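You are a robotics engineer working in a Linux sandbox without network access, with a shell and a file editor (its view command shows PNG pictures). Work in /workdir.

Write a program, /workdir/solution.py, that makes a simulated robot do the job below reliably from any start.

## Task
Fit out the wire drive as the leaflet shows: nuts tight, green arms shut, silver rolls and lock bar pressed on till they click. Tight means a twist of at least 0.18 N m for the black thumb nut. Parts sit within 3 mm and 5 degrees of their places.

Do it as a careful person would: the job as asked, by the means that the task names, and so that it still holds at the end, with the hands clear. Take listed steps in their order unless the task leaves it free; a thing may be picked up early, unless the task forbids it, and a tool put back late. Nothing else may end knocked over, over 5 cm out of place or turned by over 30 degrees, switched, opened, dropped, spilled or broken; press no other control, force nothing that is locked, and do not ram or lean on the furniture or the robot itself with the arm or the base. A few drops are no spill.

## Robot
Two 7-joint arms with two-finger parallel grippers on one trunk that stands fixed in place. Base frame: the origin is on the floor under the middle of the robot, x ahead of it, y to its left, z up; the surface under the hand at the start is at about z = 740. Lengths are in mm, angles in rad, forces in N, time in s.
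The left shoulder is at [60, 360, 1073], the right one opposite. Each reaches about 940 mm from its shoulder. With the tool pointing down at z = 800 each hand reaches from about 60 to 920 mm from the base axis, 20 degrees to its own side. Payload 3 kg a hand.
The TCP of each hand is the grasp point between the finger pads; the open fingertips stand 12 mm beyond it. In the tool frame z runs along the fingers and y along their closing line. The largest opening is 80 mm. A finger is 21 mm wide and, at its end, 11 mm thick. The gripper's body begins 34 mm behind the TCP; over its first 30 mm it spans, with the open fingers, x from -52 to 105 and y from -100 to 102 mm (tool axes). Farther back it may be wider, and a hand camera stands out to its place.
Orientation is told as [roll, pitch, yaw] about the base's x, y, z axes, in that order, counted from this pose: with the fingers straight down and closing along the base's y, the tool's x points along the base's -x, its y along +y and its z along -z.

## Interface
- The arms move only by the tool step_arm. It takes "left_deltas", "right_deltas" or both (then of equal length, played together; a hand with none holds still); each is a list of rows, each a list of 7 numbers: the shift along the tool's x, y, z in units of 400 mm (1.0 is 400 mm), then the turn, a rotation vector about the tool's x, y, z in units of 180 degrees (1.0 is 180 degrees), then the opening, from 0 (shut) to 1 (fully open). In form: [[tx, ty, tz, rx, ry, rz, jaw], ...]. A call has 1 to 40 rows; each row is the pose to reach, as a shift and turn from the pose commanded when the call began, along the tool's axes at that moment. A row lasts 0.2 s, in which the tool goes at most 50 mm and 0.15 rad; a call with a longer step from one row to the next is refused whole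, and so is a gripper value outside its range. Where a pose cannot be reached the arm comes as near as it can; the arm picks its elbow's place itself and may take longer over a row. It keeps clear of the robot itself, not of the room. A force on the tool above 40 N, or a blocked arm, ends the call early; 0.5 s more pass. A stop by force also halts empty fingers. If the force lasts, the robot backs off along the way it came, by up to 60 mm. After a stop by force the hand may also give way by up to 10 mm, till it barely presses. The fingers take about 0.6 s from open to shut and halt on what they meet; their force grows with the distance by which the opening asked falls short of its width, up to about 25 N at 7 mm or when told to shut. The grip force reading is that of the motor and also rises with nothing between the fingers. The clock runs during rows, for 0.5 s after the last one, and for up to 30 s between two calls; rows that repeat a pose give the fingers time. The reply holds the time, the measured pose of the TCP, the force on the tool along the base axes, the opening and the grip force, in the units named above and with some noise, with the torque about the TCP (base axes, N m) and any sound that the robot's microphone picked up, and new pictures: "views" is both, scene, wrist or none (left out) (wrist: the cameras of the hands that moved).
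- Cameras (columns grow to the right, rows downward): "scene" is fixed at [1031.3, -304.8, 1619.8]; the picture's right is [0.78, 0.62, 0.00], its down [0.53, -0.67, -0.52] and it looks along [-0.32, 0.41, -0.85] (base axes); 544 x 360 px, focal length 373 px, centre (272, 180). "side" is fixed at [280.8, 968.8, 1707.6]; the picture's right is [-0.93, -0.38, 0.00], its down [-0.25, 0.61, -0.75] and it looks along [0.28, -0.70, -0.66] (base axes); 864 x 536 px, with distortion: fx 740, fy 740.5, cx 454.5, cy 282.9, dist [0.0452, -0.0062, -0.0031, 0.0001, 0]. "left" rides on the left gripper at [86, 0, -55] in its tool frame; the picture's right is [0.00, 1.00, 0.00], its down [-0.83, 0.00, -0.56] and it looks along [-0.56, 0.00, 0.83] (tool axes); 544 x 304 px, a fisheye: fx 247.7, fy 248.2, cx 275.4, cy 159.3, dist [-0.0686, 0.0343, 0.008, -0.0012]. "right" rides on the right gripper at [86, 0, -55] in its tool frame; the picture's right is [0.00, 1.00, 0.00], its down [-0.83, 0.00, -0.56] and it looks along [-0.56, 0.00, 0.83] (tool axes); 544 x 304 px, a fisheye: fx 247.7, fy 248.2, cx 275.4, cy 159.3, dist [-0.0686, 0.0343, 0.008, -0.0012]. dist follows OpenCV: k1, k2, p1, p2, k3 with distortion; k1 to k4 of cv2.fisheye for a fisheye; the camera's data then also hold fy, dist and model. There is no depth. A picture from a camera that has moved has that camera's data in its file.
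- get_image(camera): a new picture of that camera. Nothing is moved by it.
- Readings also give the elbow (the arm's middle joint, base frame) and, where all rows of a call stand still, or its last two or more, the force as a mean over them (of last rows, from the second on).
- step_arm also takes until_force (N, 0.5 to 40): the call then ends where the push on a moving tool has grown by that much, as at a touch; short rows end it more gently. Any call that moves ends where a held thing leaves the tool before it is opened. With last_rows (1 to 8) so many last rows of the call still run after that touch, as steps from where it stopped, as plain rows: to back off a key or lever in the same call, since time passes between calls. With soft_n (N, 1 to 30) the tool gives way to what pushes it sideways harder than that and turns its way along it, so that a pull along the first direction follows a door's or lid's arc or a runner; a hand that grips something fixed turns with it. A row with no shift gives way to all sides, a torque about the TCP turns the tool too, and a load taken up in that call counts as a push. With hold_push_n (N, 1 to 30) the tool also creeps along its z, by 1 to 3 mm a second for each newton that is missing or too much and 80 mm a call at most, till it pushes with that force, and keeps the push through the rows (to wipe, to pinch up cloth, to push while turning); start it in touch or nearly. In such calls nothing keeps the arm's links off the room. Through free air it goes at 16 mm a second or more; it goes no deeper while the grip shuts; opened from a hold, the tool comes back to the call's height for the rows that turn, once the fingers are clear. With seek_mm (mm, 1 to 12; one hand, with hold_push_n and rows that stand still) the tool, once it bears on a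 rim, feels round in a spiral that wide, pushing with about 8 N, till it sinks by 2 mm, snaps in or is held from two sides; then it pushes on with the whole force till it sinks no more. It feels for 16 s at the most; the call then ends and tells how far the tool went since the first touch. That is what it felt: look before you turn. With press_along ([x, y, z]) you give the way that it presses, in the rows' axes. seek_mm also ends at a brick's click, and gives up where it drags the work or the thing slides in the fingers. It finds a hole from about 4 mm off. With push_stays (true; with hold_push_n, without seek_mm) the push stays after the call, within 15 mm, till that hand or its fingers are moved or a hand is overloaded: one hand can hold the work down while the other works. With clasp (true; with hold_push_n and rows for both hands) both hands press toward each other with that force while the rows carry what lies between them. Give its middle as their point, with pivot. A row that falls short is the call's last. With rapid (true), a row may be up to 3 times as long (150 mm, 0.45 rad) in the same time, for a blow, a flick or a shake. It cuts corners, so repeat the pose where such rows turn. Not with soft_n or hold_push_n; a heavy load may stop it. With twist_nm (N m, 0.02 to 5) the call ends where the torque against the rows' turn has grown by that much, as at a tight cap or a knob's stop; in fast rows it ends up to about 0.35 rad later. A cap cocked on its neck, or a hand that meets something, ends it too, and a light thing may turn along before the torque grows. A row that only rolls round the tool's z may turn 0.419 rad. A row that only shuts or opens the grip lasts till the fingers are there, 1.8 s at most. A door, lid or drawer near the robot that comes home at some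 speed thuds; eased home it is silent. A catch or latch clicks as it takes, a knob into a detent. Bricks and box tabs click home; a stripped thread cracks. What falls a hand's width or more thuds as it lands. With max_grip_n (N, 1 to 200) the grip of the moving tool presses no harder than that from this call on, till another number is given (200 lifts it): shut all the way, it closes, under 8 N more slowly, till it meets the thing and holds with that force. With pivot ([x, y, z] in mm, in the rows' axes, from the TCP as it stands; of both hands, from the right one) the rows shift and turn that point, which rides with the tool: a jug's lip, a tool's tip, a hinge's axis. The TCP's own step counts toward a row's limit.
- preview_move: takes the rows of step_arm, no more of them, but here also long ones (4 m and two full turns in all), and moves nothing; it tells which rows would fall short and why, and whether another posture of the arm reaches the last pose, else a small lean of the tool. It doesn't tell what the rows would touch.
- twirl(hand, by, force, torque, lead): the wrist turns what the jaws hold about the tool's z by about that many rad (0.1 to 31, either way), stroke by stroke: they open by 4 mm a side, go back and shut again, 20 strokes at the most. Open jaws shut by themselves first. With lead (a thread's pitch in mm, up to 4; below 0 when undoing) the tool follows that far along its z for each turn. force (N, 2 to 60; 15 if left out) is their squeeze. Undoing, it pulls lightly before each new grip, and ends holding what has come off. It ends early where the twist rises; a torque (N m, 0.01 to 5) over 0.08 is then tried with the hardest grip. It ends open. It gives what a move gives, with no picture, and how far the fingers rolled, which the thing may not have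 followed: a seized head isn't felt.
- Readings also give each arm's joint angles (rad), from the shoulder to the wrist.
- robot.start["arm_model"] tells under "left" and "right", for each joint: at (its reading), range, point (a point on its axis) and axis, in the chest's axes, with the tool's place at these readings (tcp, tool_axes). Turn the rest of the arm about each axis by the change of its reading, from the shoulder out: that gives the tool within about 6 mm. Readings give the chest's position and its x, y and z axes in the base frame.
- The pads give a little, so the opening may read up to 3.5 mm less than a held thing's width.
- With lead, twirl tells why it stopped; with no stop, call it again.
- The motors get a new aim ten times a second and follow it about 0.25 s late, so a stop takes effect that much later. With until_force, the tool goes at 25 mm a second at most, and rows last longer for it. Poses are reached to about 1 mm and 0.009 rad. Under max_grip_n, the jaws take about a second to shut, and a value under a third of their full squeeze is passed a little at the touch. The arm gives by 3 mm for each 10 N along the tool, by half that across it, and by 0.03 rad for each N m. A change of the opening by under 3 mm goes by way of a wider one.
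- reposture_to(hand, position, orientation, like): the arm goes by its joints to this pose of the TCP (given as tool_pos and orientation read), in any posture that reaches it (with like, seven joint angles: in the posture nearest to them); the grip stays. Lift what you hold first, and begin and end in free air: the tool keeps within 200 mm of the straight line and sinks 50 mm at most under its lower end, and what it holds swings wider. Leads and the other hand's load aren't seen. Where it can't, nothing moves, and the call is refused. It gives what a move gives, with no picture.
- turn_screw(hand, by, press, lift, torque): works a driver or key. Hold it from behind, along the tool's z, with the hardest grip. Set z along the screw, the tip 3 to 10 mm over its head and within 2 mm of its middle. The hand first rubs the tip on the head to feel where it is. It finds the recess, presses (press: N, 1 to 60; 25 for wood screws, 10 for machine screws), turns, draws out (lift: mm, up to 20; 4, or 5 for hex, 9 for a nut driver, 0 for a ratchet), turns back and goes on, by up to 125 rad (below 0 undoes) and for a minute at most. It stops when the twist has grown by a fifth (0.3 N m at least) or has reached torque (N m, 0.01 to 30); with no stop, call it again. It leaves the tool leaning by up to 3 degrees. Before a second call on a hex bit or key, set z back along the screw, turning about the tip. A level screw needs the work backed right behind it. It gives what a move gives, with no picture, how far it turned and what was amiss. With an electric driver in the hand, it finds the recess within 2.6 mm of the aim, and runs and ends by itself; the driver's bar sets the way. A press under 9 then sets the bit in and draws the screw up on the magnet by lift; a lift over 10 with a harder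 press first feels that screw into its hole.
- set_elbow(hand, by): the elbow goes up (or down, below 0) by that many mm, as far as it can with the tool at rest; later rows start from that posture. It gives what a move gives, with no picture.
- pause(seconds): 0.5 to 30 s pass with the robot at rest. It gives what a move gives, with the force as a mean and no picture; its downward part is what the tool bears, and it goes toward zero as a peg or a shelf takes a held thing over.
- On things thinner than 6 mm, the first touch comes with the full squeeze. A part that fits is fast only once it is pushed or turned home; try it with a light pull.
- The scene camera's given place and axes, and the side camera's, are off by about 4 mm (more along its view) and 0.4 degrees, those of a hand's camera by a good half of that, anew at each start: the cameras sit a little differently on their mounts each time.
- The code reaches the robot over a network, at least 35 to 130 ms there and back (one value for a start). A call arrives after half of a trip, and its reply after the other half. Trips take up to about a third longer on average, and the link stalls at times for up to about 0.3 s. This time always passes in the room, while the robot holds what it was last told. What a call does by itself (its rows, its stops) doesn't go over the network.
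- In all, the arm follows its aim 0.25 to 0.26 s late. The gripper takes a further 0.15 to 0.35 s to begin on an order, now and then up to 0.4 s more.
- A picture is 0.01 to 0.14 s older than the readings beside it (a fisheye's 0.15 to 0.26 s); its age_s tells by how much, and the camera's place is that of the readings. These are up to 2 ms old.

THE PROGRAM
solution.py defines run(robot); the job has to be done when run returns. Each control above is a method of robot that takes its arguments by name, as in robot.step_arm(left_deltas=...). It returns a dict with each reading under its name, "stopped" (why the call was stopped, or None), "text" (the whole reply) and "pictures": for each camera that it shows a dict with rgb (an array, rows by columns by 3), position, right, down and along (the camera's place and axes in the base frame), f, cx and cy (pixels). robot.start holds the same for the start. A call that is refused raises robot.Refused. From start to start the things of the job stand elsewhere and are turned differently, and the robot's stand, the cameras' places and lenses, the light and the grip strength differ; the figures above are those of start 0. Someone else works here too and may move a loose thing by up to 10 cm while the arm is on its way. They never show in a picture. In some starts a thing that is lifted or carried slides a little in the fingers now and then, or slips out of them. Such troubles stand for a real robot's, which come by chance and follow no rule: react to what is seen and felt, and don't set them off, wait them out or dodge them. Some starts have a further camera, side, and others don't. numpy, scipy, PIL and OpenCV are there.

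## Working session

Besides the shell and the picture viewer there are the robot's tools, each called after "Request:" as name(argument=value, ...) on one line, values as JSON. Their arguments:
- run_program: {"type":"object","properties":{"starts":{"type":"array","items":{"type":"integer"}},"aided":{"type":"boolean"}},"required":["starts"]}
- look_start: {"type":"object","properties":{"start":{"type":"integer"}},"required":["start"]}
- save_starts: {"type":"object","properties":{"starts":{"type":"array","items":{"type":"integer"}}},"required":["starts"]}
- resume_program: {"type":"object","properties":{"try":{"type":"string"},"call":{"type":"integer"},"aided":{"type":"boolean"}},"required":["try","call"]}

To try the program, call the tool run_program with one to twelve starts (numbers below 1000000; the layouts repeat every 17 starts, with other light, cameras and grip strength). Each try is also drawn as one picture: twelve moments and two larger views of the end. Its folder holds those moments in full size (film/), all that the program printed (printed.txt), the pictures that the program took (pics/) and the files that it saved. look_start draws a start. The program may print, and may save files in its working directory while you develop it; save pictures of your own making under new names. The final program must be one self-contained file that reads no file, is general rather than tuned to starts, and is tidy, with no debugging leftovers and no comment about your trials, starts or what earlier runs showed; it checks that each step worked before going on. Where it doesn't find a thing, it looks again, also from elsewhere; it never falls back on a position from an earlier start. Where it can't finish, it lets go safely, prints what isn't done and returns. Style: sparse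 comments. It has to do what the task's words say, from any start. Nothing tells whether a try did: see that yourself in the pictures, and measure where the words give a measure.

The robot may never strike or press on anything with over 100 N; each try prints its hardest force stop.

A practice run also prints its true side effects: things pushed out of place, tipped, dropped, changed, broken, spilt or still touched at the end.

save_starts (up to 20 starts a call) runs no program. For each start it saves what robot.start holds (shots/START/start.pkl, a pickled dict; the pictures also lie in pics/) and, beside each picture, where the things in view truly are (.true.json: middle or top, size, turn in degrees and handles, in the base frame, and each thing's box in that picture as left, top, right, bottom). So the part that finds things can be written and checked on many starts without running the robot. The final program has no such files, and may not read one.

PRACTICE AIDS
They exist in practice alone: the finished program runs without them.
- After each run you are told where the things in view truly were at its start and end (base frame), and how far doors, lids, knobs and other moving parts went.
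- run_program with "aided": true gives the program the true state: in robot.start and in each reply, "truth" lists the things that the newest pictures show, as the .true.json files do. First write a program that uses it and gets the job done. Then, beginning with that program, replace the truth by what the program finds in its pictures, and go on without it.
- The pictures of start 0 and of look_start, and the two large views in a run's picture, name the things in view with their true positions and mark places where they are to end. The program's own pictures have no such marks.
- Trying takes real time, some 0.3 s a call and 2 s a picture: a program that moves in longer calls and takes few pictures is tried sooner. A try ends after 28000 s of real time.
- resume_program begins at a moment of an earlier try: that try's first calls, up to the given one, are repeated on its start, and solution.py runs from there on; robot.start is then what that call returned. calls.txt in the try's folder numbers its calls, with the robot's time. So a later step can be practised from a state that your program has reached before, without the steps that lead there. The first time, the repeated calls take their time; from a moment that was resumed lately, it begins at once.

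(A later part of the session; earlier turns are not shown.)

```bash
cd /workdir; cat src/d_hand.py; sed -n 1,260p src/e_job.py
```

```text
# ---------------------------------------------------------------- the arms

def finger_points(opening):
    tips = lattice((-10.5, -5, 0, 5, 10.5), (0, 4, 8, 12), (12,))
    edges = lattice((-10.5, 0, 10.5), (0, 6, 12), (6, 0, -8))
    flare = np.vstack([lattice((-10.5, -5, 0, 5, 10.5), (12 + out,), (-8 - out,)) for out in (4, 8, 13)])
    one = np.vstack([tips, edges, flare]) + [0, opening / 2, 0]
    return np.vstack([one, one * [1, -1, 1]])


def body_points():
    palm = lattice(range(-18, 19, 6), range(-84, 85, 6), (-22.5,))
    body = lattice((-28, -14, 0, 14, 28), range(-99, 100, 6), (-33,))
    mounts = lattice((*range(-50, -29, 7), *range(35, 106, 7)), range(-30, 31, 6), (-33,))
    mounts[:, 2] -= 0.7 * np.maximum(mounts[:, 0] - 75, 0)
    wrist = lattice((-55, 55), (-95, -50, 0, 50, 95), (-110, -160, -210))
    return np.vstack([palm, body, mounts, wrist])


BODY_POINTS = body_points()


def clearance(heights, stance, opening, load=None, wide=False):
    """How far the gripper, and points that it carries, are above all that lies under them."""
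    tool = tool_frame(stance)
    groups = [(finger_points(opening), 0), (BODY_POINTS, 1)] + ([] if load is None else [(load, 0)])
    gaps = []
    for points, margin in groups:
        world = apply(tool, points)
        gaps.append((world[:, 2] - map_value(heights[margin + wide], world)).min())
    return min(gaps)


class Hand:
    UPPER_ARM, FOREARM, WRIST_LENGTH, WRIST_OFFSET = 326.6, 392.8, 207, 88

    def __init__(self, robot, name):
        self.robot, self.name = robot, name
        self.side = 1 if name == 'left' else -1
        model = robot.start['arm_model'][name]
        self.shoulder = np.add(robot.start['chest position'], model['point'][0])
        self.joint_ranges = model['range']
        self.sounds = ''
        self.read(robot.start)
        self.aim = self.tool
        self.jaw = min(80.0, self.opening)
        self.camera = Camera(robot.start['pictures'][name], self.tool)
        self.load = self.lifted_at = None

    def read(self, reply):
        self.reply = reply
        roll, pitch, yaw = reply[self.name + '_orientation']
        self.tool = frame(*reply[self.name + '_tool_pos'], yaw, pitch, roll) @ TOOL_DOWN
        self.opening = max(0.0, reply[self.name + '_opening'])
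        self.force = np.array(reply[self.name + '_wrist_force'])
        self.last_joint = reply[self.name + '_joint angles'][6]
        self.sounds += ''.join(line for line in reply.get('text', '').splitlines() if line.startswith('heard'))

    @property
    def stance(self):
        """The commanded pose, with the yaw counted on from the wrist's angle."""
        position = self.aim[:3, 3]
        yaw, pitch, roll = Rotation.from_matrix((self.aim @ TOOL_DOWN)[:3, :3]).as_euler('ZYX')
        rough = heading(position - self.shoulder) + self.side * self.last_joint
        return stance_at(*position, rough + wrap(yaw - rough), pitch, roll)

    def reaches(self, stance, spare=2):
        """Checks the arm's length and the two wrist joints, with the elbow up."""
        across, _, along = tool_frame(stance)[:3, :3].T
        flange = stance[:3] - self.WRIST_LENGTH * along - self.shoulder
        outward = flange - along * (flange @ along)
        wrist = flange - self.WRIST_OFFSET * outward / length(outward)
        span = length(wrist)
        if not 220 < span < self.UPPER_ARM + self.FOREARM - spare:
            return False
        at_wrist = np.arccos((self.FOREARM ** 2 + span ** 2 - self.UPPER_ARM ** 2) / (2 * self.FOREARM * span))
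        forearm = np.arcsin(wrist[2] / span) - at_wrist - 0.21
        bend = forearm - np.arctan2(along[2], along[:2] @ wrist[:2] / length(wrist[:2]))
        rough = stance[3] - heading(wrist)
        twist = rough + wrap(np.arctan2(np.cross(outward, across) @ along, -outward @ across) - rough)
        low, high = self.joint_ranges[6]
        return bend > self.joint_ranges[5][0] + 0.1 and low + 0.2 < self.side * twist < high - 0.25

    def play(self, stances, **options):
        """Runs one row for each stance; tells whether all of them ran."""
        for first in range(0, len(stances), 24):
            goals = [tool_frame(stance) for stance in stances[first:first + 24]]
            steps = [inverse(self.aim) @ goal for goal in goals]
            rows = [np.r_[step[:3, 3] / 400, rotation_vector(step) / PI, self.jaw / 80].tolist()
                    for step in steps]
            extra = {key: value for key, value in options.items()
                     if key != 'views' or first + 24 >= len(stances)}
            self.read(self.robot.step_arm(**{self.name + '_deltas': rows}, **extra))
            error = inverse(goals[-1]) @ self.tool
            arrived = (not self.reply['stopped'] and length(error[:3, 3]) < 3
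                       and length(rotation_vector(error)) < 0.03)
            if arrived and 'hold_push_n' not in options:
                self.aim = goals[-1] @ nudge(0.2 * error[:3, 3], 0.2 * rotation_vector(error))
            else:
                self.aim = self.tool
            if self.load and self.opening < 6:
                kind, self.load = self.load.kind, None
                raise Dropped(kind, self.lifted_at, self.tool[:3, 3])
            if not arrived:
                return False
        return True

    def move(self, *waypoints, step=40, **options):
        """Goes through the stances in straight lines, easing into each."""
        stances, here = [], self.stance
        for goal in map(np.asarray, waypoints):
            change = goal - here
            count = int(np.ceil(max(length(change[:3]) / step, length(change[3:]) / 0.12, 1e-6)))
            shares = np.arange(1, count + 1) / count
            if step > 10 and length(change[:3]) > 12:
                shares = np.r_[shares[:-1], 1 - 0.4 / count, 1 - 0.1 / count, 1]
            stances += [here + change * share for share in shares]
            here = goal
        if 'views' in options:
            stances.append(here)
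        return self.play(stances, **options)

    def stay(self, rows, **options):
        return self.play([self.stance] * rows, **options)

    def set_jaw(self, opening, **options):
        self.jaw = float(np.clip(opening, 0, 80))
        self.stay(3, **options)

    def rise(self, height, step=4, **options):
        return self.move(raised(self.stance, height), step=step, **options)

    def press(self, force, rows=4, **options):
        """Pushes along the fingers, then takes the strain off."""
        self.stay(rows, hold_push_n=force, **options)
        self.rise(np.clip(0.3 * self.force[2], 0.1, 5))
        self.aim = self.tool

    def view(self):
        """The picture of the last call, or else a new one."""
        if self.name not in self.reply.get('pictures', {}):
            self.stay(1, views='wrist')
        return View(self.camera, self.reply['pictures'][self.name]['rgb'], self.tool, self.opening)

    def clearance(self, heights, stance):
        load = self.load and apply(self.load.pose, self.load.kind.filling)
        return clearance(heights, stance, max(self.jaw, self.opening), load, wide=True)

    def drawn_in(self, stance, reach=740):
        out = stance[:2] - self.shoulder[:2]
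        return np.r_[self.shoulder[:2] + out * min(1, reach / length(out)), stance[2:]]

    def route(self, start, goal):
        """Corners of a way that stays in reach: leaning tools are drawn in before they turn."""
        if all(self.reaches(stance, 0) for stance in np.linspace(start, goal, 12)[1:-1]):
            return [start, goal]
        first, last = self.drawn_in(start), self.drawn_in(goal)
        return [start, first, stance_at(*first[:4]), stance_at(*last[:4]), last, goal]

    def travel(self, goal, heights, **options):
        """Goes up, across above everything on the way, and down to the goal."""
        start, goal = self.stance, np.asarray(goal, float)
        corners = self.route(start, goal)
        level = -np.inf
        for here, there in zip(corners, corners[1:]):
            count = 2 + int(length(there[:2] - here[:2]) / 6 + length(there[3:] - here[3:]) / 0.06)
            for stance in np.linspace(here, there, count):
                level = max(level, stance[2] + 9 - self.clearance(heights, stance))
        if length(goal[:2] - start[:2]) < 3 and length(goal[3:] - start[3:]) < 0.05:
            return self.move(goal, **options)
        lifted = [np.r_[corner[:2], max(corner[2], level), corner[3:]] for corner in corners]
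        way = [start, *lifted, goal]
        return self.move(*[there for here, there in zip(way, way[1:]) if length(there - here) > 0.01],
                         **options)


# ---------------------------------------------------------------- planning grasps

LANDING_PITCHES = np.arange(-0.9, 1.2, 0.025)
LANDING_UPS = np.array([tool_frame(stance_at(0, 0, 0, 0, pitch))[2, :3] for pitch in LANDING_PITCHES])
LANDING_FLOORS = (LANDING_UPS @ np.vstack([finger_points(0), BODY_POINTS]).T).min(1)


@dataclass(eq=False)
class Grasp:
    hand: Hand
    stance: np.ndarray
    final: bool
    cost: float
    opening: float = 0.0


def squared(part, closing, width=None):
    """The part's pose once pads closing along this line have turned it square, and that turn."""
    local = closing @ part.pose[:3, :3]
    faces = np.eye(3) * np.copysign(1, local)
    if part.kind.round:
        faces[:2] = (local * [1, 1, 0] + 1e-9) / length(local[:2] + 1e-9)
    misfit = 0 if width is None else np.abs(np.subtract(part.kind.size, width)) / 4
    turn = turn_between(part.pose[:3, :3] @ faces[np.argmax(faces @ local - misfit)], closing)
    return turned(part.pose, 0, turn), length(turn)


def landing(kind, held):
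    """How a held part is best set down: what it then lacks of upright, the pitch and the TCP's height."""
    heights = -(LANDING_UPS @ apply(held, kind.corners).T).min(1)
    turns, tilts = kind.attitude(LANDING_UPS @ held[:3, :3])
    lacks = turns + 3.5 * tilts + 5 * np.maximum(1.3 - LANDING_FLOORS - heights, 0)
    best = np.argmin(lacks)
    return lacks[best], LANDING_PITCHES[best], heights[best]


def upright_options(part, leaning):
    """Yields stances with their awkwardness; a part can be fitted from a grasp of 0."""
    kind = part.kind
    if kind.round:
        turns = [(yaw, 0) for yaw in np.arange(0, PI, PI / 18)]
    else:
        skews = np.arange(-7, 8) * 0.12 if kind is BAR else np.arange(-5, 7) * PI / 12
        turns = [(heading(part.pose[:3, 0]) + skew, min(1.5 * abs(skew), 0.1 + 1.5 * (PI / 2 - abs(skew))))
                 for skew in skews]
    shifts = (0, -24, 24) if kind is BAR else (0,)
    # A silver roll is held off centre, which keeps the fingers clear of the guides' holders.
    ahead = 3 if kind is SILVER else 0
    leans = [(0, 0, 0)]
    if leaning:
        leans = itertools.product((-0.56, -0.46, -0.35, -0.2, -0.1, 0, 0.1, 0.2, 0.35, 0.5, 0.65, 0.8, 0.95, 1.1),
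                                  np.arange(-3, 4) * 0.15, (0, 4))
    for (pitch, roll, lift), (yaw, skewed), shift in itertools.product(leans, turns, shifts):
        if abs(roll) < kind.size[2] / 70:
            centre = apply(part.pose, (shift, 0, 0)) + [0, 0, kind.grip_height + lift]
            awkward = abs(pitch) + 1.5 * abs(roll) + lift / 20 + abs(shift) / 80 + skewed
            for hand_yaw in yaw + PI * np.arange(-2, 3):
                yield stance_at(*centre + frame(yaw=hand_yaw)[:3, 0] * ahead, hand_yaw, pitch, roll), awkward


def tipped_options(part, bench, rolls):
    """Yields stances for a part that isn't upright; leaning the other way to set it down rights it."""
    kind = part.kind
    first = heading(max(part.pose[:3, :3].T[2 * kind.round:], key=lambda axis: length(axis[:2])))
    for yaw, roll in itertools.product(first + np.arange(0, 2 * PI, PI / 12), rolls):
        forward, closing, _ = frame(yaw=yaw)[:3, :3].T
        pose, skew = squared(part, closing)
        if skew > 0.6:
            continue
        core = apply(pose, kind.core(closing @ pose[:3, :3]))
        end, width = np.ptp(core @ forward) / 2, np.ptp(apply(pose, kind.corners) @ closing)
        shifts = [0] + [side * shift for side in (1, -1) for shift in (max(end - 9, 5), end + 3)]
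        for pitch, shift, lift in itertools.product(LANDING_PITCHES[::4], shifts, (-8, -2, 3, 6.5)):
            stance = stance_at(*(core.mean(0) + shift * forward)[:2], core[:, 2].max() + lift, yaw, pitch)
            lowest = (bench + 2.5 + 12 * np.cos(pitch) + 10.5 * abs(np.sin(pitch))
                      + (width / 2 + 16) * abs(np.sin(roll)))
            if stance[2] < lowest - 5:
                continue
            stance[2] = max(stance[2], lowest)
            held = inverse(tool_frame(stance)) @ pose
            x, _, z = apply(inverse(tool_frame(stance)), core).T
            padded = np.c_[x, z][(np.abs(x) < 9.5) & (z > -8) & (z < 11 - width / 2 * abs(np.sin(roll)))]
            hold = 3.5 * length(padded.std(0)) if len(padded) else 0
            if hold > 6 and apply(held, kind.corners)[:, 2].min() > -19:
                awkward = 1 + 2 * landing(kind, held)[0] + 1.5 * skew + 0.1 * abs(pitch) + abs(roll) + 5 / hold
                for whole_turns in (-2, -1, 0):
                    yield stance + stance_at(0, 0, 0, 2 * PI * whole_turns, 0, roll), awkward


def fit_fingers(grasp, part, bench):
    """Sets the grasp's opening and keeps its tips off the bench; tells whether the pads get a hold."""
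    body = apply(part.pose, part.kind.filling)
    sweep = apply(inverse(tool_frame(grasp.stance)), np.vstack([body - [0, 0, t] for t in (0, 6, 12, 18)]))
    between = sweep[(np.abs(sweep[:, 0]) < 14) & (sweep[:, 2] < 14)]
    grasp.opening = min(80.0, 2 * np.abs(between[:, 1]).max(initial=0) + 14)
    lowest = apply(tool_frame(grasp.stance), finger_points(grasp.opening))[:, 2].min()
    grasp.stance[2] += max(0, bench + 2.5 - lowest)
    tips = apply(tool_frame(grasp.stance), lattice((0,), np.array([-0.5, 0.5]) * part.kind.size[1], (12,)))
    return grasp.opening < 80 and (tips[:, 2].max() < body[:, 2].max() - 4.5 or not part.upright)


# ---------------------------------------------------------------- the job

class Job:
    def __init__(self, robot):
        self.robot = robot
        self.left, self.right = Hand(robot, 'left'), Hand(robot, 'right')
        self.scene = Scene(bench=740.0)
        self.failed_grasps = []

    # ---- looking

    def over_drive(self, x, y, z, yaw=0.0, pitch=0.0):
        drive = self.scene.drive
        return stance_at(*apply(drive, (x, y, z)), heading(drive[:3, 0]) + yaw, pitch)

    def parking(self, hand):
        return stance_at(430, hand.side * 520, self.scene.bench + 260)

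    def park(self, hand):
        if length(hand.stance[:3] - self.parking(hand)[:3]) > 30:
            hand.travel(self.parking(hand), self.scene.heights())

    def go(self, hand, stance, **options):
        """Travels to the stance, with the other hand out of the way."""
        self.park(self.right if hand is self.left else self.left)
        return hand.travel(stance, self.scene.heights(), **options)

    def look_from(self, hand, stance):
        lacking = 10 - hand.clearance(self.scene.heights(), stance)
        self.go(hand, raised(stance, max(lacking, 0)), views='wrist')
        return hand.view()

    def find_drive(self):
        scene, left = self.scene, self.left
        self.right.move(self.parking(self.right))
        for x, y in ((640, 80), (560, 330), (560, -120), (480, 80), (700, 330)):
            left.move(stance_at(x, y, scene.bench + 270), views='wrist')
            view = left.view()
            if scene.spot_drive(view) and scene.fit_drive([view], (6, 4, 2), place=True) > 0.5:
                break
            scene.drive = left.camera.bench_tint = None
        else:
            raise GiveUp('the drive was not found')
        scene.note(view)
        stances = [(-10, 0, 115, 1.2, 0), (-50, 0, 130, 0, -0.35), (-80, 0, 110, 0, 0.35),
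                   (-20, 30, 105, -PI / 2, 0), (-40, 10, 120, -2.7, -0.2)]
        views = [view] + [self.look_from(left, self.over_drive(*stance)) for stance in stances]
        if scene.fit_drive(views, (8, 5, 3, 2, 2), place=True, mount=True) < 0.6:
            raise GiveUp('the drive could not be measured')
        scene.loose, scene.paper_edge = [], scene.paper_edge[:0]
        for view in views:
            scene.note(view)

    def lookouts(self):
        places = [(-130, 250), (10, 250), (-130, -200), (0, -200), (0, -370), (-130, -370),
                  (-230, 30), (-130, 420), (10, 420)]
        stances = [self.over_drive(x, y, 160) for x, y in places]
        stances += [self.over_drive(x, side * 260, 150, -side * PI / 2) for side in (1, -1) for x in (-120, 20)]
        stances += [self.over_drive(20, 60, 130, yaw) for yaw in (-1.2, 1.2)]
        stances += [self.over_drive(-130, y, 140, -2.8) for y in (0, 250)]
        return [(self.left if stance[1] > 0 else self.right, stance) for stance in stances]

    def lookouts_over(self, spot, height=150):
        hand = self.left if spot[1] > -40 else self.right
        return [(hand, hand.drawn_in(stance_at(*spot[:2], self.scene.bench + height, hand.side * yaw), 770))
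                for yaw in (0, -1.1, -2.2, -3.3, 1.2)]

    def search(self, lookouts, found):
        """Looks from one place after another until found() holds."""
        for hand, stance in lookouts:
            if not found() and hand.reaches(stance):
                self.scene.note(self.look_from(hand, stance))

    def survey(self):
        scene, lookouts = self.scene, self.lookouts
        self.find_drive()
        self.search(lookouts()[:2], lambda: False)
        view = self.look_from(self.right, self.over_drive(-70, -40, 130, 0.6))
        scene.fit_drive([view], (10, 6, 3, 2), mount=True)
        self.search(lookouts()[2:4], lambda: False)
        self.search(lookouts()[4:], lambda: all(scene.missing(kind) <= 0 for kind in KINDS))

    def examine(self, kind, spot, expected=None):
        """Looks at a spot from all round; returns the part that lies there, in whatever pose."""
        scene = self.scene
        height = map_value(scene.heights(without=expected)[2], spot) - scene.bench + 55 + 0.6 * max(kind.size)
        views = []
        for hand, stance in self.lookouts_over(spot, height):
            if hand.reaches(stance):
                hand.jaw = 80
                views.append(self.look_from(hand, stance))
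        scene.loose = [part for part in scene.loose if part is not expected]
        part = fit_stray(scene, views, kind, spot) if len(views) > 1 else None
        if part and part.score > 0.48:
            scene.loose = best_apart([part] + scene.loose)
            return part
        return None

    def hunt(self, kind, lookouts):
        """Examines whatever has the kind's colour and isn't accounted for; tells whether it found one."""
        tried = []
        for hand, stance in lookouts:
            if hand.reaches(stance):
                for spot in Evidence(self.scene, self.look_from(hand, stance), kind).spots(self.scene):
                    if all(length(spot - old) > 30 for old in tried):
                        tried.append(spot)
                        if self.examine(kind, spot):
                            return True
        return False

    def find_fallen(self, fall):
        for hand in (self.left, self.right):
            hand.rise(max(self.scene.bench + 160 - hand.stance[2], 0), step=10)
            hand.jaw = 80
        near = [lookout for spot in fall.way for lookout in self.lookouts_over(spot, 160)[:2]]
        self.hunt(fall.kind, near + self.lookouts())

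    # ---- fetching

    def plan_grasp(self, part, heights, freedom):
        """The best grasp; freedom 0 allows only one to fit the part from, 1 and 2 ever more awkward ones."""
        rolls = (0,) if freedom < 2 else (-0.4, -0.2, 0.2, 0.4)
        options = []
        for stance, awkward in (upright_options(part, freedom > 0) if part.upright and freedom < 2
                                else tipped_options(part, self.scene.bench, rolls)):
            for hand in (self.left, self.right):
                final = hand is self.left and awkward == 0
                if -3.8 < hand.side * stance[3] < 2.7 and (final or freedom):
                    cost = awkward + (0 if final else 1) + 0.03 * abs(stance[3] + hand.side * 0.8)
                    options.append(Grasp(hand, stance.copy(), final, cost))
        best = None
        for grasp in sorted(options, key=lambda grasp: grasp.cost):
            if best and grasp.cost >= best.cost:
                break
            if any(grasp.hand is failed.hand and length(grasp.stance[:2] - failed.stance[:2]) < 8
                   and length(grasp.stance[3:] - failed.stance[3:]) < 0.3 for failed in self.failed_grasps):
                continue
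            if not (grasp.hand.reaches(grasp.stance) and fit_fingers(grasp, part, self.scene.bench)):
                continue
            for spare, wide, extra in ((0, True, 0), (0, False, 0.2), (6, False, 0.5)):
                if clearance(heights, grasp.stance, grasp.opening - spare, wide=wide) > 1:
                    grasp.opening -= spare
                    grasp.cost += extra
                    best = grasp if not best or grasp.cost < best.cost else best
                    break
        return best

    def grasp_for(self, part):
        heights = self.scene.heights(without=part)
        grasps = (self.plan_grasp(part, heights, freedom) for freedom in range(not part.upright, 3))
        return next(filter(None, grasps), None)

    def confirm(self, part, grasp):
        """Looks at the part from close by; returns it anew if it lies where it was last seen."""
        scene = self.scene
        if part.tumbled:
            return self.examine(part.kind, part.centre, expected=part)
```

```bash
cd /workdir; sed -n 260,800p src/e_job.py
```

```text
            return self.examine(part.kind, part.centre, expected=part)
        grasp.hand.jaw = grasp.opening
        hover = raised(grasp.stance, 20)
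        hover[:3] -= 45 * tool_frame(hover)[:3, 2]
        around = self.lookouts_over(part.centre)
        for hand, stance in [(grasp.hand, hover)] + around:
            for new in scene.note(self.look_from(hand, stance)):
                if new.overlaps(part) or part.overlaps(new):
                    scene.loose = [old for old in scene.loose if not old.overlaps(new)] + [new]
                    return new if new.kind is part.kind and length(new.centre - part.centre) < 3.5 else None
            if part not in scene.loose:
                break
        scene.loose = [old for old in scene.loose if old is not part]
        self.search(around, lambda: scene.missing(part.kind) <= 0)
        return None

    def fetch(self, kind):
        """Ends with a part of this kind held squarely in the upright left hand."""
        def plans():
            return [(part, grasp) for part in self.scene.loose
                    if part.kind is kind and (grasp := self.grasp_for(part))]

        for _ in range(16):
            choice = plans()
            if not choice:
                self.search(self.lookouts(), plans)
                choice = plans() or self.hunt(kind, self.lookouts()) and plans()
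            if not choice:
                raise GiveUp(f'no {kind.name} was found within reach')
            part = self.confirm(*min(choice, key=lambda plan: (not plan[0].tumbled, plan[1].cost - plan[0].score)))
            grasp = part and self.grasp_for(part)
            if grasp and self.pick(part, grasp):
                if grasp.final:
                    return
                self.set_down(grasp.hand)
        raise GiveUp(f'the {kind.name} could not be picked up')

    def pick(self, part, grasp):
        hand, kind = grasp.hand, part.kind
        hand.jaw = grasp.opening
        top = apply(part.pose, kind.corners)[:, 2].max()
        self.scene.loose.remove(part)
        held = (self.go(hand, raised(grasp.stance, max(20, top + 20 - grasp.stance[2])))
                and hand.move(grasp.stance, step=4, until_force=6))
        if held:
            hand.set_jaw(0, views='wrist')
            low, high = (kind.size[1], kind.size[1] + 2) if grasp.final else (min(kind.size), grasp.opening - 4)
            held = low - 4 < hand.opening < high
        if not held:
            self.failed_grasps.append(grasp)
            self.scene.loose.append(Part(kind, part.pose, part.score, tumbled=True))
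            hand.set_jaw(grasp.opening)
            hand.rise(45)
            return False
        pose = inverse(hand.tool) @ squared(part, hand.tool[:3, 1], hand.opening + 1)[0]
        pose[1, 3] = 0
        hand.load, hand.lifted_at = Part(kind, pose, tumbled=part.tumbled), part.centre
        if part.tumbled:
            hand.rise(15, until_force=10)
        return True

    def landings(self, hand, heights, tipped):
        """Yields stances that set the load down on bare bench, the most promising first."""
        scene, load = self.scene, hand.load
        bare = ndimage.binary_closing(scene.free, iterations=3) & (heights[0] < scene.bench + 1)
        room = ndimage.distance_transform_edt(bare) * CELL
        spots = MAP_POINTS[::6, ::6][room[::6, ::6] > 30]
        beyond = np.maximum(length(spots - self.left.shoulder[:2]) - (650 if tipped else 765), 0)
        costs = (length(spots - hand.stance[:2]) / (1 + 4 * tipped) + 4 * beyond
                 - np.minimum(map_value(room, spots), 70 + 50 * tipped))
        _, pitch, height = landing(load.kind, load.pose)
        for spot in spots[np.argsort(costs)][:400]:
            for turn in sorted(np.arange(-8, 9) * 0.4, key=abs):
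                stance = stance_at(*spot, scene.bench + height, hand.stance[3] + turn, pitch)
                if (-3.8 < hand.side * stance[3] < 2.7 and hand.reaches(stance)
                        and map_value(room, apply(tool_frame(stance) @ load.pose, load.kind.corners)).min() > 18
                        and clearance(heights, stance, hand.opening + 10, wide=True) > 0):
                    yield stance

    def free_spot(self, hand):
        """A landing from which the part is best picked up again, or else one nearer the left hand."""
        kind, heights = hand.load.kind, self.scene.heights()
        tipped = landing(kind, hand.load.pose)[0] >= 1
        options = []
        for stance in itertools.islice(self.landings(hand, heights, tipped), 10 if tipped else 600):
            placed = Part(kind, laid_down(kind, tool_frame(stance) @ hand.load.pose, self.scene.bench))
            grasp = self.plan_grasp(placed, heights, int(tipped))
            if grasp and grasp.final:
                return stance
            options.append((grasp.cost if grasp else length(stance[:3] - self.left.shoulder), stance))
        if not options:
            raise GiveUp(f'there is no room to set the {kind.name} down')
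        return min(options, key=lambda option: option[0])[1]

    def set_down(self, hand):
        load, stance = hand.load, self.free_spot(hand)
        self.go(hand, raised(stance, 14))
        hand.move(raised(stance, -5), step=2, until_force=3)
        pose = laid_down(load.kind, hand.tool @ load.pose, self.scene.bench)
        self.release(hand, 10)
        self.scene.loose.append(Part(load.kind, pose, 0.7, load.tumbled))

    def release(self, hand, gap):
        hand.load = None
        hand.set_jaw(hand.opening + gap)
        hand.rise(40, views='wrist')

    # ---- fitting

    def seating_stance(self, seat, yaw):
        """The stance that brings the load to its place; a nut's, to the start of its thread."""
        offset = apply(tool_frame(stance_at(0, 0, 0, yaw)), self.left.load.centre)
        return stance_at(*self.scene.seat_pose(seat)[:3, 3] - offset + [0, 0, 6 * (seat.kind is NUT)], yaw)

    def seating_yaw(self, seat):
        hand = self.left
        yaws = heading(self.scene.drive[:3, 0]) + np.array(seat.hand_yaws)
        return min(yaws, key=lambda yaw: abs(yaw - hand.stance[3]) - 9 * hand.reaches(self.seating_stance(seat, yaw)))

    def check_load(self):
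        """Allows for a slide of the load in the fingers; tells whether it is still held squarely."""
        load = self.left.load
        slide = find_slide(self.left.view(), load, self.scene.bodies())
        print('   LOAD', slide)
        if slide is not None and abs(slide) > 1.5:
            load.pose = frame(z=slide) @ load.pose
        return slide is not None

    def insert(self, seat):
        """Brings the load home; tells whether it got there."""
        hand, yaw = self.left, self.seating_yaw(seat)

        def short():
            return hand.tool[2, 3] > home[2] + 4.5

        hover = raised(self.seating_stance(seat, yaw), seat.lead_in + 14)
        self.go(hand, hover, views='wrist')
        for _ in range(2):
            if not self.check_load():
                break
            home, hand.sounds = self.seating_stance(seat, yaw), ''
            hand.move(raised(home, -2), step=2.5, until_force=4)
            if short():
                hand.press(5, rows=8)
            if short():
                hand.press(max(8, seat.push), seek_mm=4)
            hand.press(seat.push)
            print('   DEPTH', seat.label, hand.tool[:3, 3] - home[:3], hand.sounds)
            if 'snap' in hand.sounds if seat.clicks else not short():
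                return True
            hand.rise(hover[2] - hand.stance[2], until_force=10)
            hand.move(hover, step=4, until_force=10, views='wrist')
        hand.load.tumbled = True
        return False

    def tighten(self):
        hand, hand.load = self.left, None
        for _ in range(4):
            hand.read(self.robot.twirl(hand=hand.name, by=31, force=15, torque=0.27, lead=1.0))
            hand.aim, hand.jaw = hand.tool, min(80.0, hand.opening)
            if 'torque asked' in (hand.reply['stopped'] or ''):
                return True
            hand.move(stance_at(*hand.stance[:4]))
        return False

    def sits(self, seat):
        """Checks by sight that a part just let go is at its place; if not, notes where it is."""
        scene, home = self.scene, self.scene.seat_pose(seat)
        pose, share = align_part([self.left.view()], seat.kind, home, (1, 1, 3, 0, 0, 0), scene.bodies(), (4, 2.5, 2))
        print('   SITS', pose[:3, 3] - home[:3, 3], round(share, 2))
        if share < 0.6 or length(pose[:3, 3] - home[:3, 3]) > 2.5:
            part = self.examine(seat.kind, home[:3, 3])
            if not (part and part.upright and length(part.centre - home[:3, 3]) < 3):
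                return False
            scene.loose.remove(part)
        scene.fitted[seat] = Part(seat.kind, home)
        if all(other in scene.fitted for other in SEATS if other.kind is seat.kind):
            scene.loose = [part for part in scene.loose if part.kind is not seat.kind]
        return True

    def fit(self, seat):
        for _ in range(6):
            try:
                if seat.clicks:
                    self.shut_arms()
                self.fetch(seat.kind)
                if not self.insert(seat):
                    self.set_down(self.left)
                    continue
                fast = seat.kind is not NUT or self.tighten()
                self.release(self.left, 8)
                if self.sits(seat):
                    if fast:
                        return
                    del self.scene.fitted[seat]
                    break
            except Dropped as fall:
                self.find_fallen(fall)
        raise GiveUp(f'the {seat.label} would not go on')

    def pusher(self, side, angle, gap=0.0):
        """The stance at which the shut fingertips stand behind an arm's roll pin, or else its handle."""
        bare = SILVER_SEATS[side < 0] not in self.scene.fitted
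        post, radius, height = (ROLL_PIN * [1, side], 4, 23) if bare else (HANDLE * [1, side], 8, 30)
        back = heading(side * np.array([-post[1], post[0]]))
        pose = self.scene.drive @ arm_frame(side, angle) @ frame(*post, height, back) @ frame(radius + 10.5 + gap)
        stances = [stance_at(*pose[:3, 3], heading(pose[:3, 0]), pitch) for pitch in np.arange(0, -0.3, -0.02)]
        return next((stance for stance in stances if self.left.reaches(stance, 4)), stances[-1])

    def push_arm(self, side):
        hand, angle = self.left, self.scene.arm_angles[side]
        start = self.pusher(side, angle, gap=5)
        hand.jaw = 0
        self.go(hand, raised(start, 24))
        if hand.move(start, step=4, until_force=6):
            angles = np.r_[np.arange(angle + 0.04, 0.08, -0.05), np.arange(0.08, -0.09, -0.015)]
            hand.play([self.pusher(side, at) for at in angles], until_force=6)
            hand.move(self.pusher(side, 0, gap=4), step=3)
        hand.rise(40)

    def shut_arms(self):
        """Looks at the arms and pushes them until both are shut."""
        for _ in range(8):
            self.left.jaw = 80
            self.scene.measure_arms(self.look_from(self.left, self.over_drive(-10, 0, 110, -PI / 2)))
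            ajar = [side for side, angle in self.scene.arm_angles.items() if abs(angle) > 0.025]
            if not ajar:
                return
            self.push_arm(ajar[0])
        raise GiveUp('an arm would not shut')

    def do(self):
        self.survey()
        for seat in SEATS:
            self.fit(seat)
        self.look_from(self.left, self.over_drive(-40, 0, 130))
        self.park(self.left)


def run(robot):
    job = Job(robot)
    try:
        job.do()
    except (GiveUp, robot.Refused) as reason:
        print('Not finished:', reason)
```

```bash
cd /workdir; cat dev.py; cat mk.sh mke.sh lg.sh; cat t24.py; cat t22.py; cat t20.py; cat t17.py; cat rp.py; ls
```

```text
# ======== development harness ========
import pickle, time, traceback
np.set_printoptions(precision=1, suppress=True, linewidth=220)
NAMES = {'gold drive roll': GOLD, 'black thumb nut': NUT, 'blue wire guide': BLUE, 'yellow wire guide': YELLOW, 'white wire guide': WHITE, 'silver pressure roll': SILVER, 'red lock bar': BAR}
_SKIP = ('time_s', 'left_', 'right_', 'chest', 'left joints', 'right joints', 'stops so far', 'stopped in')
INJECT = []; RNG = np.random.default_rng()
LOG = []; CTX = ['']; JOB = []; LINES = []
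import builtins, io
def print(*a, **k):
    b = io.StringIO(); builtins.print(*a, file=b); LINES.append(b.getvalue())
    if str(a[0]).startswith(('Not ', 'Traceback', '!!')): builtins.print(*a)
import inspect, copy
def _where():
    return '>'.join(f.function for f in inspect.stack()[::-1] if f.function not in ('run', '_run', 'do', 'play', '_where', 'call', 'wrapped', '<module>', '<listcomp>') and f.filename == __file__)
def _things(o):
    t = o.get('truth') or []
    return t['things'] if isinstance(t, dict) else t
class Spy:
    def __init__(s, r): s.r = r; s.start = r.start; s.Refused = r.Refused; s.n = 0
    def __getattr__(s, name):
        def call(**kw):
            if INJECT and name == 'step_arm' and CTX[0] == INJECT[0] and 'insert>go' in _where() and 'left_deltas' in kw and JOB[0].left.load:
                INJECT.pop(0); rows = kw['left_deltas']; rows += [list(rows[-1]) for _ in range(5)]
                k = int(RNG.integers(3, 7))
                for r in rows[k:k + 2]: r[6] = 1.0
                print('!! INJECT', s.n + 1, CTX[0])
            o = getattr(s.r, name)(**kw); s.n += 1
            h = 'right' if 'right_deltas' in kw or kw.get('hand') == 'right' else 'left'
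            w = _where()
            opt = {k: v for k, v in kw.items() if 'deltas' not in k and k != 'hand'}
            if h + '_tool_pos' in o:
                print(f"#{s.n} {o['time_s']:.0f} {h[0]} {w} {opt or ''} p{o[h+'_tool_pos']} o{o[h+'_orientation']} j{o[h+'_opening']} F{o[h+'_wrist_force']}", (o['stopped'] or '')[:110], [l[:150] for l in o['text'].split('\n') if not l.startswith(_SKIP)] or '')
            if o.get('pictures') and h in o['pictures'] and h + '_orientation' in o:
                job = JOB[0]; hand = getattr(job, h); r, p, y = o[h + '_orientation']
                tool = frame(*o[h + '_tool_pos'], y, p, r) @ TOOL_DOWN
                sc = job.scene
                LOG.append(dict(n=s.n, where=w, hand=h, pic=o['pictures'][h], tool=tool, opening=o[h + '_opening'], truth=_things(o), mount=hand.camera.mount, tint=hand.camera.bench_tint,
                                load=hand.load and (hand.load.kind.name, hand.load.pose), drive=sc.drive, arms=dict(sc.arm_angles), fitted=[q.label for q in sc.fitted], ctx=CTX[0]))
                if hand.load:
                    est = (tool @ hand.load.pose)[:3, 3]
                    for t in _things(o):
                        if NAMES.get(t['name']) is hand.load.kind and length(est - t['centre']) < 25:
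                            d = tool[:3, :3].T @ (t['centre'] - est)
                            print('!! SLID %d' % s.n if length(d) > 2.6 or t['tilt'] > 3 else '   HELD', t['name'], 'off(tool)', d, 'tilt', t['tilt'])
            if JOB and getattr(JOB[0], h).load and o.get('stopped') and 'force' not in o['stopped'] and 'twist' not in o['stopped'] and 'sank' not in o['stopped'] and name == 'step_arm':
                print('!! EVENT', s.n, w[-40:], np.round(o[h + '_tool_pos']), o['stopped'][:70], [(t['name'], t['centre'], t.get('yaw'), t.get('tilt')) for t in _things(s.r.get_image(camera='scene')) if NAMES.get(t['name']) is getattr(JOB[0], h).load.kind])
            return o
        return call
def _wrap(cls, name, after):
    f = getattr(cls, name)
    def wrapped(self, *a, **k):
        r = f(self, *a, **k); after(self, r, *a); return r
    setattr(cls, name, wrapped)
def _noted(sc, found, view):
    T = [t for e in LOG if np.allclose(e['tool'], view.tool) for t in e['truth']]
    out = []
    for p in found:
        c = [t for t in T if NAMES.get(t['name']) is p.kind and length(p.centre - t['centre']) < 15]
        out.append(f"{p.kind.name.split()[0]} {p.centre[:2]} s{p.score:.2f}" + ((f" e{p.centre[:2] - c[0]['centre'][:2]}" + ('' if p.kind.round else f" {np.degrees(wrap(heading(p.pose[:3,0])-np.radians(c[0]['yaw']),PI)):.0f}d")) if c else ' ?' if T else ''))
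    print('   SAW', ' | '.join(out))
_wrap(Scene, 'note', _noted)
_wrap(Scene, 'fit_drive', lambda sc, r, views, *a: print('   DRIVE', np.round(sc.drive[:3, 3], 2).tolist(), round(heading(sc.drive[:3, 0]), 4), {k: round(float(np.degrees(v)), 1) for k, v in sc.arm_angles.items()}, 'share %.2f' % r, 'mount', np.round(views[0].camera.mount[:3, 3], 2).tolist()))
_fs = fit_stray
def fit_stray(scene, views, kind, spot):
    p = _fs(scene, views, kind, spot)
    T = [t for t in LOG[-1]['truth'] + LOG[-2]['truth'] + LOG[-3]['truth'] if NAMES.get(t['name']) is kind and length(p.centre - t['centre']) < 30]
    print('!! EX', LOG[-1]['n'], kind.name.split()[0], '%d %d %d' % tuple(p.centre), 't%.0f' % np.degrees(np.arccos(np.clip(p.pose[2, 2], -1, 1))), 's%.2f' % p.score, ('e%.0f t%d' % (length(p.centre - T[0]['centre']), T[0]['tilt'])) if T else '?')
    return p
_fit = Job.fit
def fit(self, seat):
    CTX[0] = seat.label; print('== FIT', seat.label); return _fit(self, seat)
Job.fit = fit
_init = Job.__init__
def _ji(self, robot): _init(self, robot); JOB.append(self)
Job.__init__ = _ji
_run = run
def run(robot):
    t0 = time.time()
    try: _run(Spy(robot))
    except Exception: LINES.append(traceback.format_exc()); builtins.print('CRASH', traceback.format_exc()[-220:])
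    pickle.dump(LOG, open('log.pkl', 'wb'))
    open('log.txt', 'w').write(''.join(LINES))
    builtins.print('cpu', round(time.process_time()), 'wall', round(time.time() - t0), 'pics', len(LOG))
#!/bin/sh
# mk.sh [final]
cd /workdir
cat src/*.py > solution.py
[ "$1" = final ] || cat dev.py >> solution.py
python3 -m py_compile solution.py && wc -l solution.py
#!/bin/sh
cd /workdir; ./mk.sh; cat base_exp.py ${1:-exp.py} >> solution.py; python3 -m py_compile solution.py
#!/bin/sh
# lg.sh rundir from to
sed -n "/^#$2 /,/^#$3 /p" runs/$1/log.txt | sed -e 's/fit>fit>//' -e "s/; the commanded.*\['/ ['/" -e "s/; the comm[a-z ]*//" -e 's/stopped in row \([0-9]*\) (left hand):/@\1/' -e 's/the force on the tool changed by as much as was asked/touch/' -e 's/>travel>move//' -e "s/'//g" | cut -c1-${4:-200}
from rp import *
R=Run('026_start39');job=job_from(R);sc=job.scene
ns=[e['n'] for e in R.log if 'examine' in e['where'] and 57<e['n']<=65]
from t17 import others
sc.loose=[p for p in others(R,ns,np.array([841,184,754])) if p.centre[2]<770]
sc.fitted=R.scene(ns[0]).fitted
part=fit_stray(sc,[R.view(n) for n in ns],NUT,np.array([841,184,754]));sc.loose.append(part)
print(part.pose,part.score);t=time.time();g=job.grasp_for(part);print(g and (g.hand.name,g.stance,g.cost,g.opening),time.time()-t)
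H=sc.heights(without=part);best=[]
for st,aw in tipped_options(part,sc.bench,(0,-.2,.2,-.4,.4)):
    for h in (job.left,job.right):
        g=Grasp(h,st.copy(),False,aw)
        if -3.8<h.side*st[3]<2.7 and h.reaches(st) and fit_fingers(g,part,sc.bench): best.append((clearance(H,g.stance,g.opening-6),h.name,g.stance,g.opening))
best.sort(key=lambda b:-b[0]);print(len(best),*best[:3],sep='\n')
v=R.view(ns[1]);c=part.centre
m=map_img(job,part,[best[0][2:]],4);q=((c[:2]-MAP_ORIGIN)/CELL-[110,170])*4
sheet([cv2.resize(crop(overlay(v,[part.body],2),v.project(c),150,2),(500,500)),crop(m,(m.shape[1]-q[1],m.shape[0]-q[0]),250)],2)
from t20 import *
def one(a):
    d,seed=a
    R=Run(d);job=job_from(R);sc=job.scene;rng=np.random.default_rng(seed);allp=list(sc.loose);out=[]
    for k in (GOLD,GOLD,NUT,(BLUE,YELLOW,WHITE)[seed%3]):
        ps=[p for p in allp if p.kind is k]
        if not ps: continue
        src=ps[rng.integers(len(ps))];sc.loose=[p for p in allp if p is not src and (KINDS.index(p.kind)>=KINDS.index(k))];H=sc.heights()[0]
        for _ in range(200):
            to=np.array([700,50])-src.centre[:2];xy=src.centre[:2]+to/length(to)*rng.uniform(0,70)+rng.normal(0,18,2)
            pose=laid_down(k,frame(*xy,0,rng.uniform(0,7))@LYING[0 if k is GOLD else rng.integers(1,4)],sc.bench)
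            if map_value(H,apply(pose,k.filling)).max()<sc.bench+1: break
        part=Part(k,pose,tumbled=True);t0=time.time();sc.loose.append(part);g=job.grasp_for(part)
        out.append((k.name,d[-2:],xy.astype(int),g and round(g.cost,1),round(time.time()-t0)))
    return out
if __name__=='__main__':
    D=rundirs('016','017')
    res=sum(Pool(2).map(one,[(d,i+100*j) for j in range(2) for i,d in enumerate(D)],1),[])
    print(len(res),'max t',max(r[4] for r in res));print([r for r in res if not r[3] and r[3]!=0])
from t17 import *
import os
def poses(i):
    R,k,c,t,ns=C[i]
    sc=R.scene(ns[0]);sc.leaflet=LEAF[R.dir];sc.loose=others(R,ns,c)
    return fit_stray(sc,[R.view(n) for n in ns],k,c).pose
def chain(job,part,verbose=False):
    sc=job.scene;out=[];t0=time.time()
    for _ in range(6):
        sc.loose.append(part);g=job.grasp_for(part);sc.loose.remove(part)
        if not g: out.append('NO GRASP');break
        if g.final: out.append('final');break
        h=g.hand;h.aim=h.tool=tool_frame(g.stance);h.last_joint=h.side*(g.stance[3]-heading(g.stance[:3]-h.shoulder))
        held=inverse(h.tool)@squared(part,h.tool[:3,1])[0];held[1,3]=0
        h.opening=np.ptp(apply(held,part.kind.corners)[:,1]);h.load=Part(part.kind,held)
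        st=job.free_spot(h)
        out.append(f"{h.name[0]} p{g.stance[4]:.1f} z{g.stance[2]-sc.bench:.0f} ->{st[0]:.0f},{st[1]:.0f} p{st[4]:.2f} L{landing(part.kind,held)[0]:.1f}")
        part=Part(part.kind,laid_down(part.kind,tool_frame(st)@held,sc.bench));h.load=None
    return ' | '.join(out)+' %.0fs'%(time.time()-t0)
def one(i):
    R,k,c,t,ns=C[i];job=job_from(R);job.scene.loose=others(R,ns,c)
    return f"{i} {k.name} {c.astype(int)} t{t['tilt']}: "+chain(job,Part(k,P[i],tumbled=True))
if __name__=='__main__':
    if not os.path.exists('P.pkl'): pickle.dump(Pool(2).map(poses,range(len(C)),1),open('P.pkl','wb'))
    P=pickle.load(open('P.pkl','rb'))
    for r in Pool(2).map(one,list(map(int,sys.argv[1:])) or range(len(C)),1):
        if ': final' not in r: print(r)
from rp import *
from multiprocessing import Pool
C=drop_cases('024')
LEAF={R.dir:job_from(R).scene.leaflet for R in {c[0] for c in C}}
def others(R,ns,c):
    T={}
    for n in ns:
        for t in R.by[n]['truth']:
            if t['name'] in NAMES and length(c-t['centre'])>3: T[tuple(np.round(np.array(t['centre'])/3))]=t
    out=[]
    for t in T.values():
        k=NAMES[t['name']]
        if t['tilt'] in (0,180): out.append(Part(k,frame(*t['centre'],np.radians(t['yaw']))))
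        else: out.append(Part(Kind('junk','x',(30,30,30),[disc(0,0,max(k.size)/2,-10,10)],0),frame(*t['centre'])))
    return out
def one(i):
    R,k,c,t,ns=C[i]
    sc=R.scene(ns[0]);sc.leaflet=LEAF[R.dir];sc.loose=others(R,ns,c);vs=[R.view(n) for n in ns[:4]]
    t0=time.time();
    p=fit_stray(sc,vs,k,c+[12,-9,0])
    tilt=np.degrees(np.arccos(np.clip(p.pose[2,2],-1,1)))
    sym=k in (GOLD,SILVER,BAR)
    dt=abs(tilt-t['tilt']);dt=min(dt,abs(180-tilt-t['tilt'])) if sym else dt
    bad=length(p.centre-c)>3 or dt>8
    txt=f"{i} {k.name} z{c[2]:.0f} e{np.round(p.centre-c,1)} t{tilt:.0f}/{t['tilt']} s{p.score:.2f} {time.time()-t0:.0f}s"+(' BAD' if bad else '')
    return txt,bad,[label(crop(overlay(v,[p.body],2),v.project(c),40,2),i) for v in vs[:4]]
if __name__=='__main__':
    I=list(map(int,sys.argv[1:])) or range(len(C))
    res=Pool(2).map(one,I,1)
    for r in res:
        if r[1] or float(r[0].split(" s")[-1][:4])<0.6: print(r[0])
    ims=[im for r in res if r[1] or sys.argv[1:] for im in r[2]]
    if ims: sheet(ims,8)
import sys,pickle,json,glob,time
exec(''.join(open(f).read() for f in sorted(glob.glob('/workdir/src/*.py'))))
np.set_printoptions(precision=2,suppress=True,linewidth=200)
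NAMES={'gold drive roll':GOLD,'black thumb nut':NUT,'blue wire guide':BLUE,'yellow wire guide':YELLOW,'white wire guide':WHITE,'silver pressure roll':SILVER,'red lock bar':BAR}
KN={k.name:k for k in KINDS}
SEATN={s.label:s for s in GOLD_SEATS+NUT_SEATS+GUIDE_SEATS+SILVER_SEATS+[BAR_SEAT]}
def rundir(r): return r if isinstance(r,str) and '/' in r else glob.glob(f'/workdir/runs/{r}')[0] if isinstance(r,str) else glob.glob(f'/workdir/runs/*_start{r}')[-1]
def rundirs(*p): return sorted(d for q in p for d in glob.glob(f'/workdir/runs/{q}_*'))
class Run:
    def __init__(s,r):
        s.dir=rundir(r);s.log=pickle.load(open(s.dir+'/log.pkl','rb'));s.by={e['n']:e for e in s.log};s.cam={}
        for e in s.log:
            if e['hand'] not in s.cam: s.cam[e['hand']]=Camera(e['pic'],e['tool'])
            if e['tint'] is not None: s.cam[e['hand']].bench_tint=e['tint']
            s.cam[e['hand']].mount=e['mount']
    def view(s,n):
        e=s.by[n];return View(s.cam[e['hand']],e['pic']['rgb'],e['tool'],e['opening'])
    def scene(s,n):
        e=s.by[n];sc=Scene(740);sc.drive=s.log[-1]['drive'];sc.bench=sc.drive[2,3]-40;sc.arm_angles=dict(e['arms'])
        for l in [l for l in e['fitted'] if l in SEATN]: sc.fitted[SEATN[l]]=Part(SEATN[l].kind,sc.seat_pose(SEATN[l]))
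        return sc
def masks_img(view):
    m=view.colours();im=np.zeros(view.image.shape,np.uint8)
    for k,c in dict(bench=(90,130,170),red=(255,0,0),blue=(0,0,255),green=(0,200,0),dark=(110,40,110),pale=(255,255,255),gold=(255,160,0),yellow=(255,255,0)).items(): im[m[k]]=c
    return im
def overlay(view,bodies,z=3,gamma=.75,others=()):
    im=cv2.resize((255*(view.image/255)**gamma).astype(np.uint8),None,fx=z,fy=z,interpolation=cv2.INTER_CUBIC)
    for shapes,pose in bodies:
        for sh in shapes:
            if not sh.edges: continue
            P=apply(pose,sh.edge_points(apply(inverse(pose),view.eye),1.5)[:,:3])
            if not len(P): continue
            for u in (view.project(P[~hidden(P,view.eye,list(bodies)+list(others))])+.5)*z-.5: cv2.circle(im,tuple(int(a*16) for a in u),10,(255,0,255),-1,cv2.LINE_AA,4)
    return im
def crop(im,uv,h,z=1):
    u,v=(np.array(uv)*z).astype(int);h=h*z;im=cv2.copyMakeBorder(im,2*h,2*h,2*h,2*h,0);u=np.clip(u,-h,im.shape[1]-3*h);v=np.clip(v,-h,im.shape[0]-3*h)
    return im[v+h:v+3*h,u+h:u+3*h].copy()
def label(im,t): cv2.putText(im,str(t),(2,13),0,.45,(0,255,0),1);return im
def sheet(ims,cols,name='a'):
    ims=list(ims);ims+=[ims[0]*0]*(-len(ims)%cols)
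    cv2.imwrite(f'/workdir/v/{name}.png',np.ascontiguousarray(np.vstack([np.hstack(ims[i:i+cols]) for i in range(0,len(ims),cols)])[...,::-1]))
class FakeRobot:
    def __init__(s,start=0): s.start=pickle.load(open(f'/workdir/shots/{start}/start.pkl','rb'))
def truth_parts(R):
    T={}
    for e in R.log:
        for t in e['truth']:
            if t['name'] in NAMES: T[tuple(np.round(t['centre']))]=t
    return [Part(NAMES[t['name']],frame(*t['centre'],np.radians(t['yaw']))) for t in T.values()]
def job_from(R,upto=14):
    job=Job(FakeRobot());sc=job.scene=R.scene(R.log[0]['n']);fp=sc.find_parts;sc.find_parts=lambda *a:[]
    for e in R.log:
        if e['n']<upto: sc.note(R.view(e['n']))
    sc.find_parts=fp;sc.loose=truth_parts(R);return job
def map_img(job,part=None,stances=(),z=3):
    sc=job.scene;h=sc.heights()[0]-sc.bench
    im=cv2.applyColorMap(np.clip(h*2.5,0,255).astype(np.uint8),cv2.COLORMAP_VIRIDIS)[...,::-1].copy();im[sc.free&(h<1)]=(90,90,120)
    im=cv2.resize(im,None,fx=z,fy=z,interpolation=0)
    for st,op in stances:
        for P,c in ((finger_points(op),(255,0,0)),(BODY_POINTS,(255,255,255))):
            for q in ((apply(tool_frame(st),P)[:,:2]-MAP_ORIGIN)/CELL+.5)*z: cv2.circle(im,(int(q[1]),int(q[0])),1,c,-1)
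    return im[110*z:340*z,170*z:500*z][::-1,::-1].copy()
def drop_cases(*runs):
    out=[]
    for d in rundirs(*runs):
        R=Run(d);by={}
        for e in R.log:
            if e['ctx'].startswith('drop'): by.setdefault(e['ctx'],[]).append(e)
        for ctx,es in by.items():
            w=ctx.split();k=KN[' '.join(w[1:3])];c=np.array(w[3:],float)
            T=[t for e in es for t in e['truth'] if NAMES.get(t['name']) is k and length(c-t['centre'])<3]
            if T: out.append((R,k,c,T[0],[e['n'] for e in es]))
    return out
def zoom(v,c,h=34,z=3,im=None):
    im=(255*(v.image/255)**.75).astype(np.uint8) if im is None else im
    return cv2.resize(crop(im,v.project(c),h),None,fx=z,fy=z,interpolation=cv2.INTER_CUBIC)
G2.pkl
O.pkl
P.pkl
__pycache__
base_exp.py
cam.py
collect.py
dev.py
drops.py
ed.py
exp.py
geo.py
geo4.py
lg.sh
lib2.py
mk.sh
mke.sh
old
pics
rp.py
runs
shots
solution.py
src
start0
t1.py
t10.py
t11.py
t12.py
t13.py
t14.py
t15.py
t16.py
t17.py
t18.py
t19.py
t2.py
t20.py
t21.py
t22.py
t23.py
t24.py
t3.py
t4.py
t5.py
t6.py
t7.py
t8.py
t9.py
v
vt.py
```

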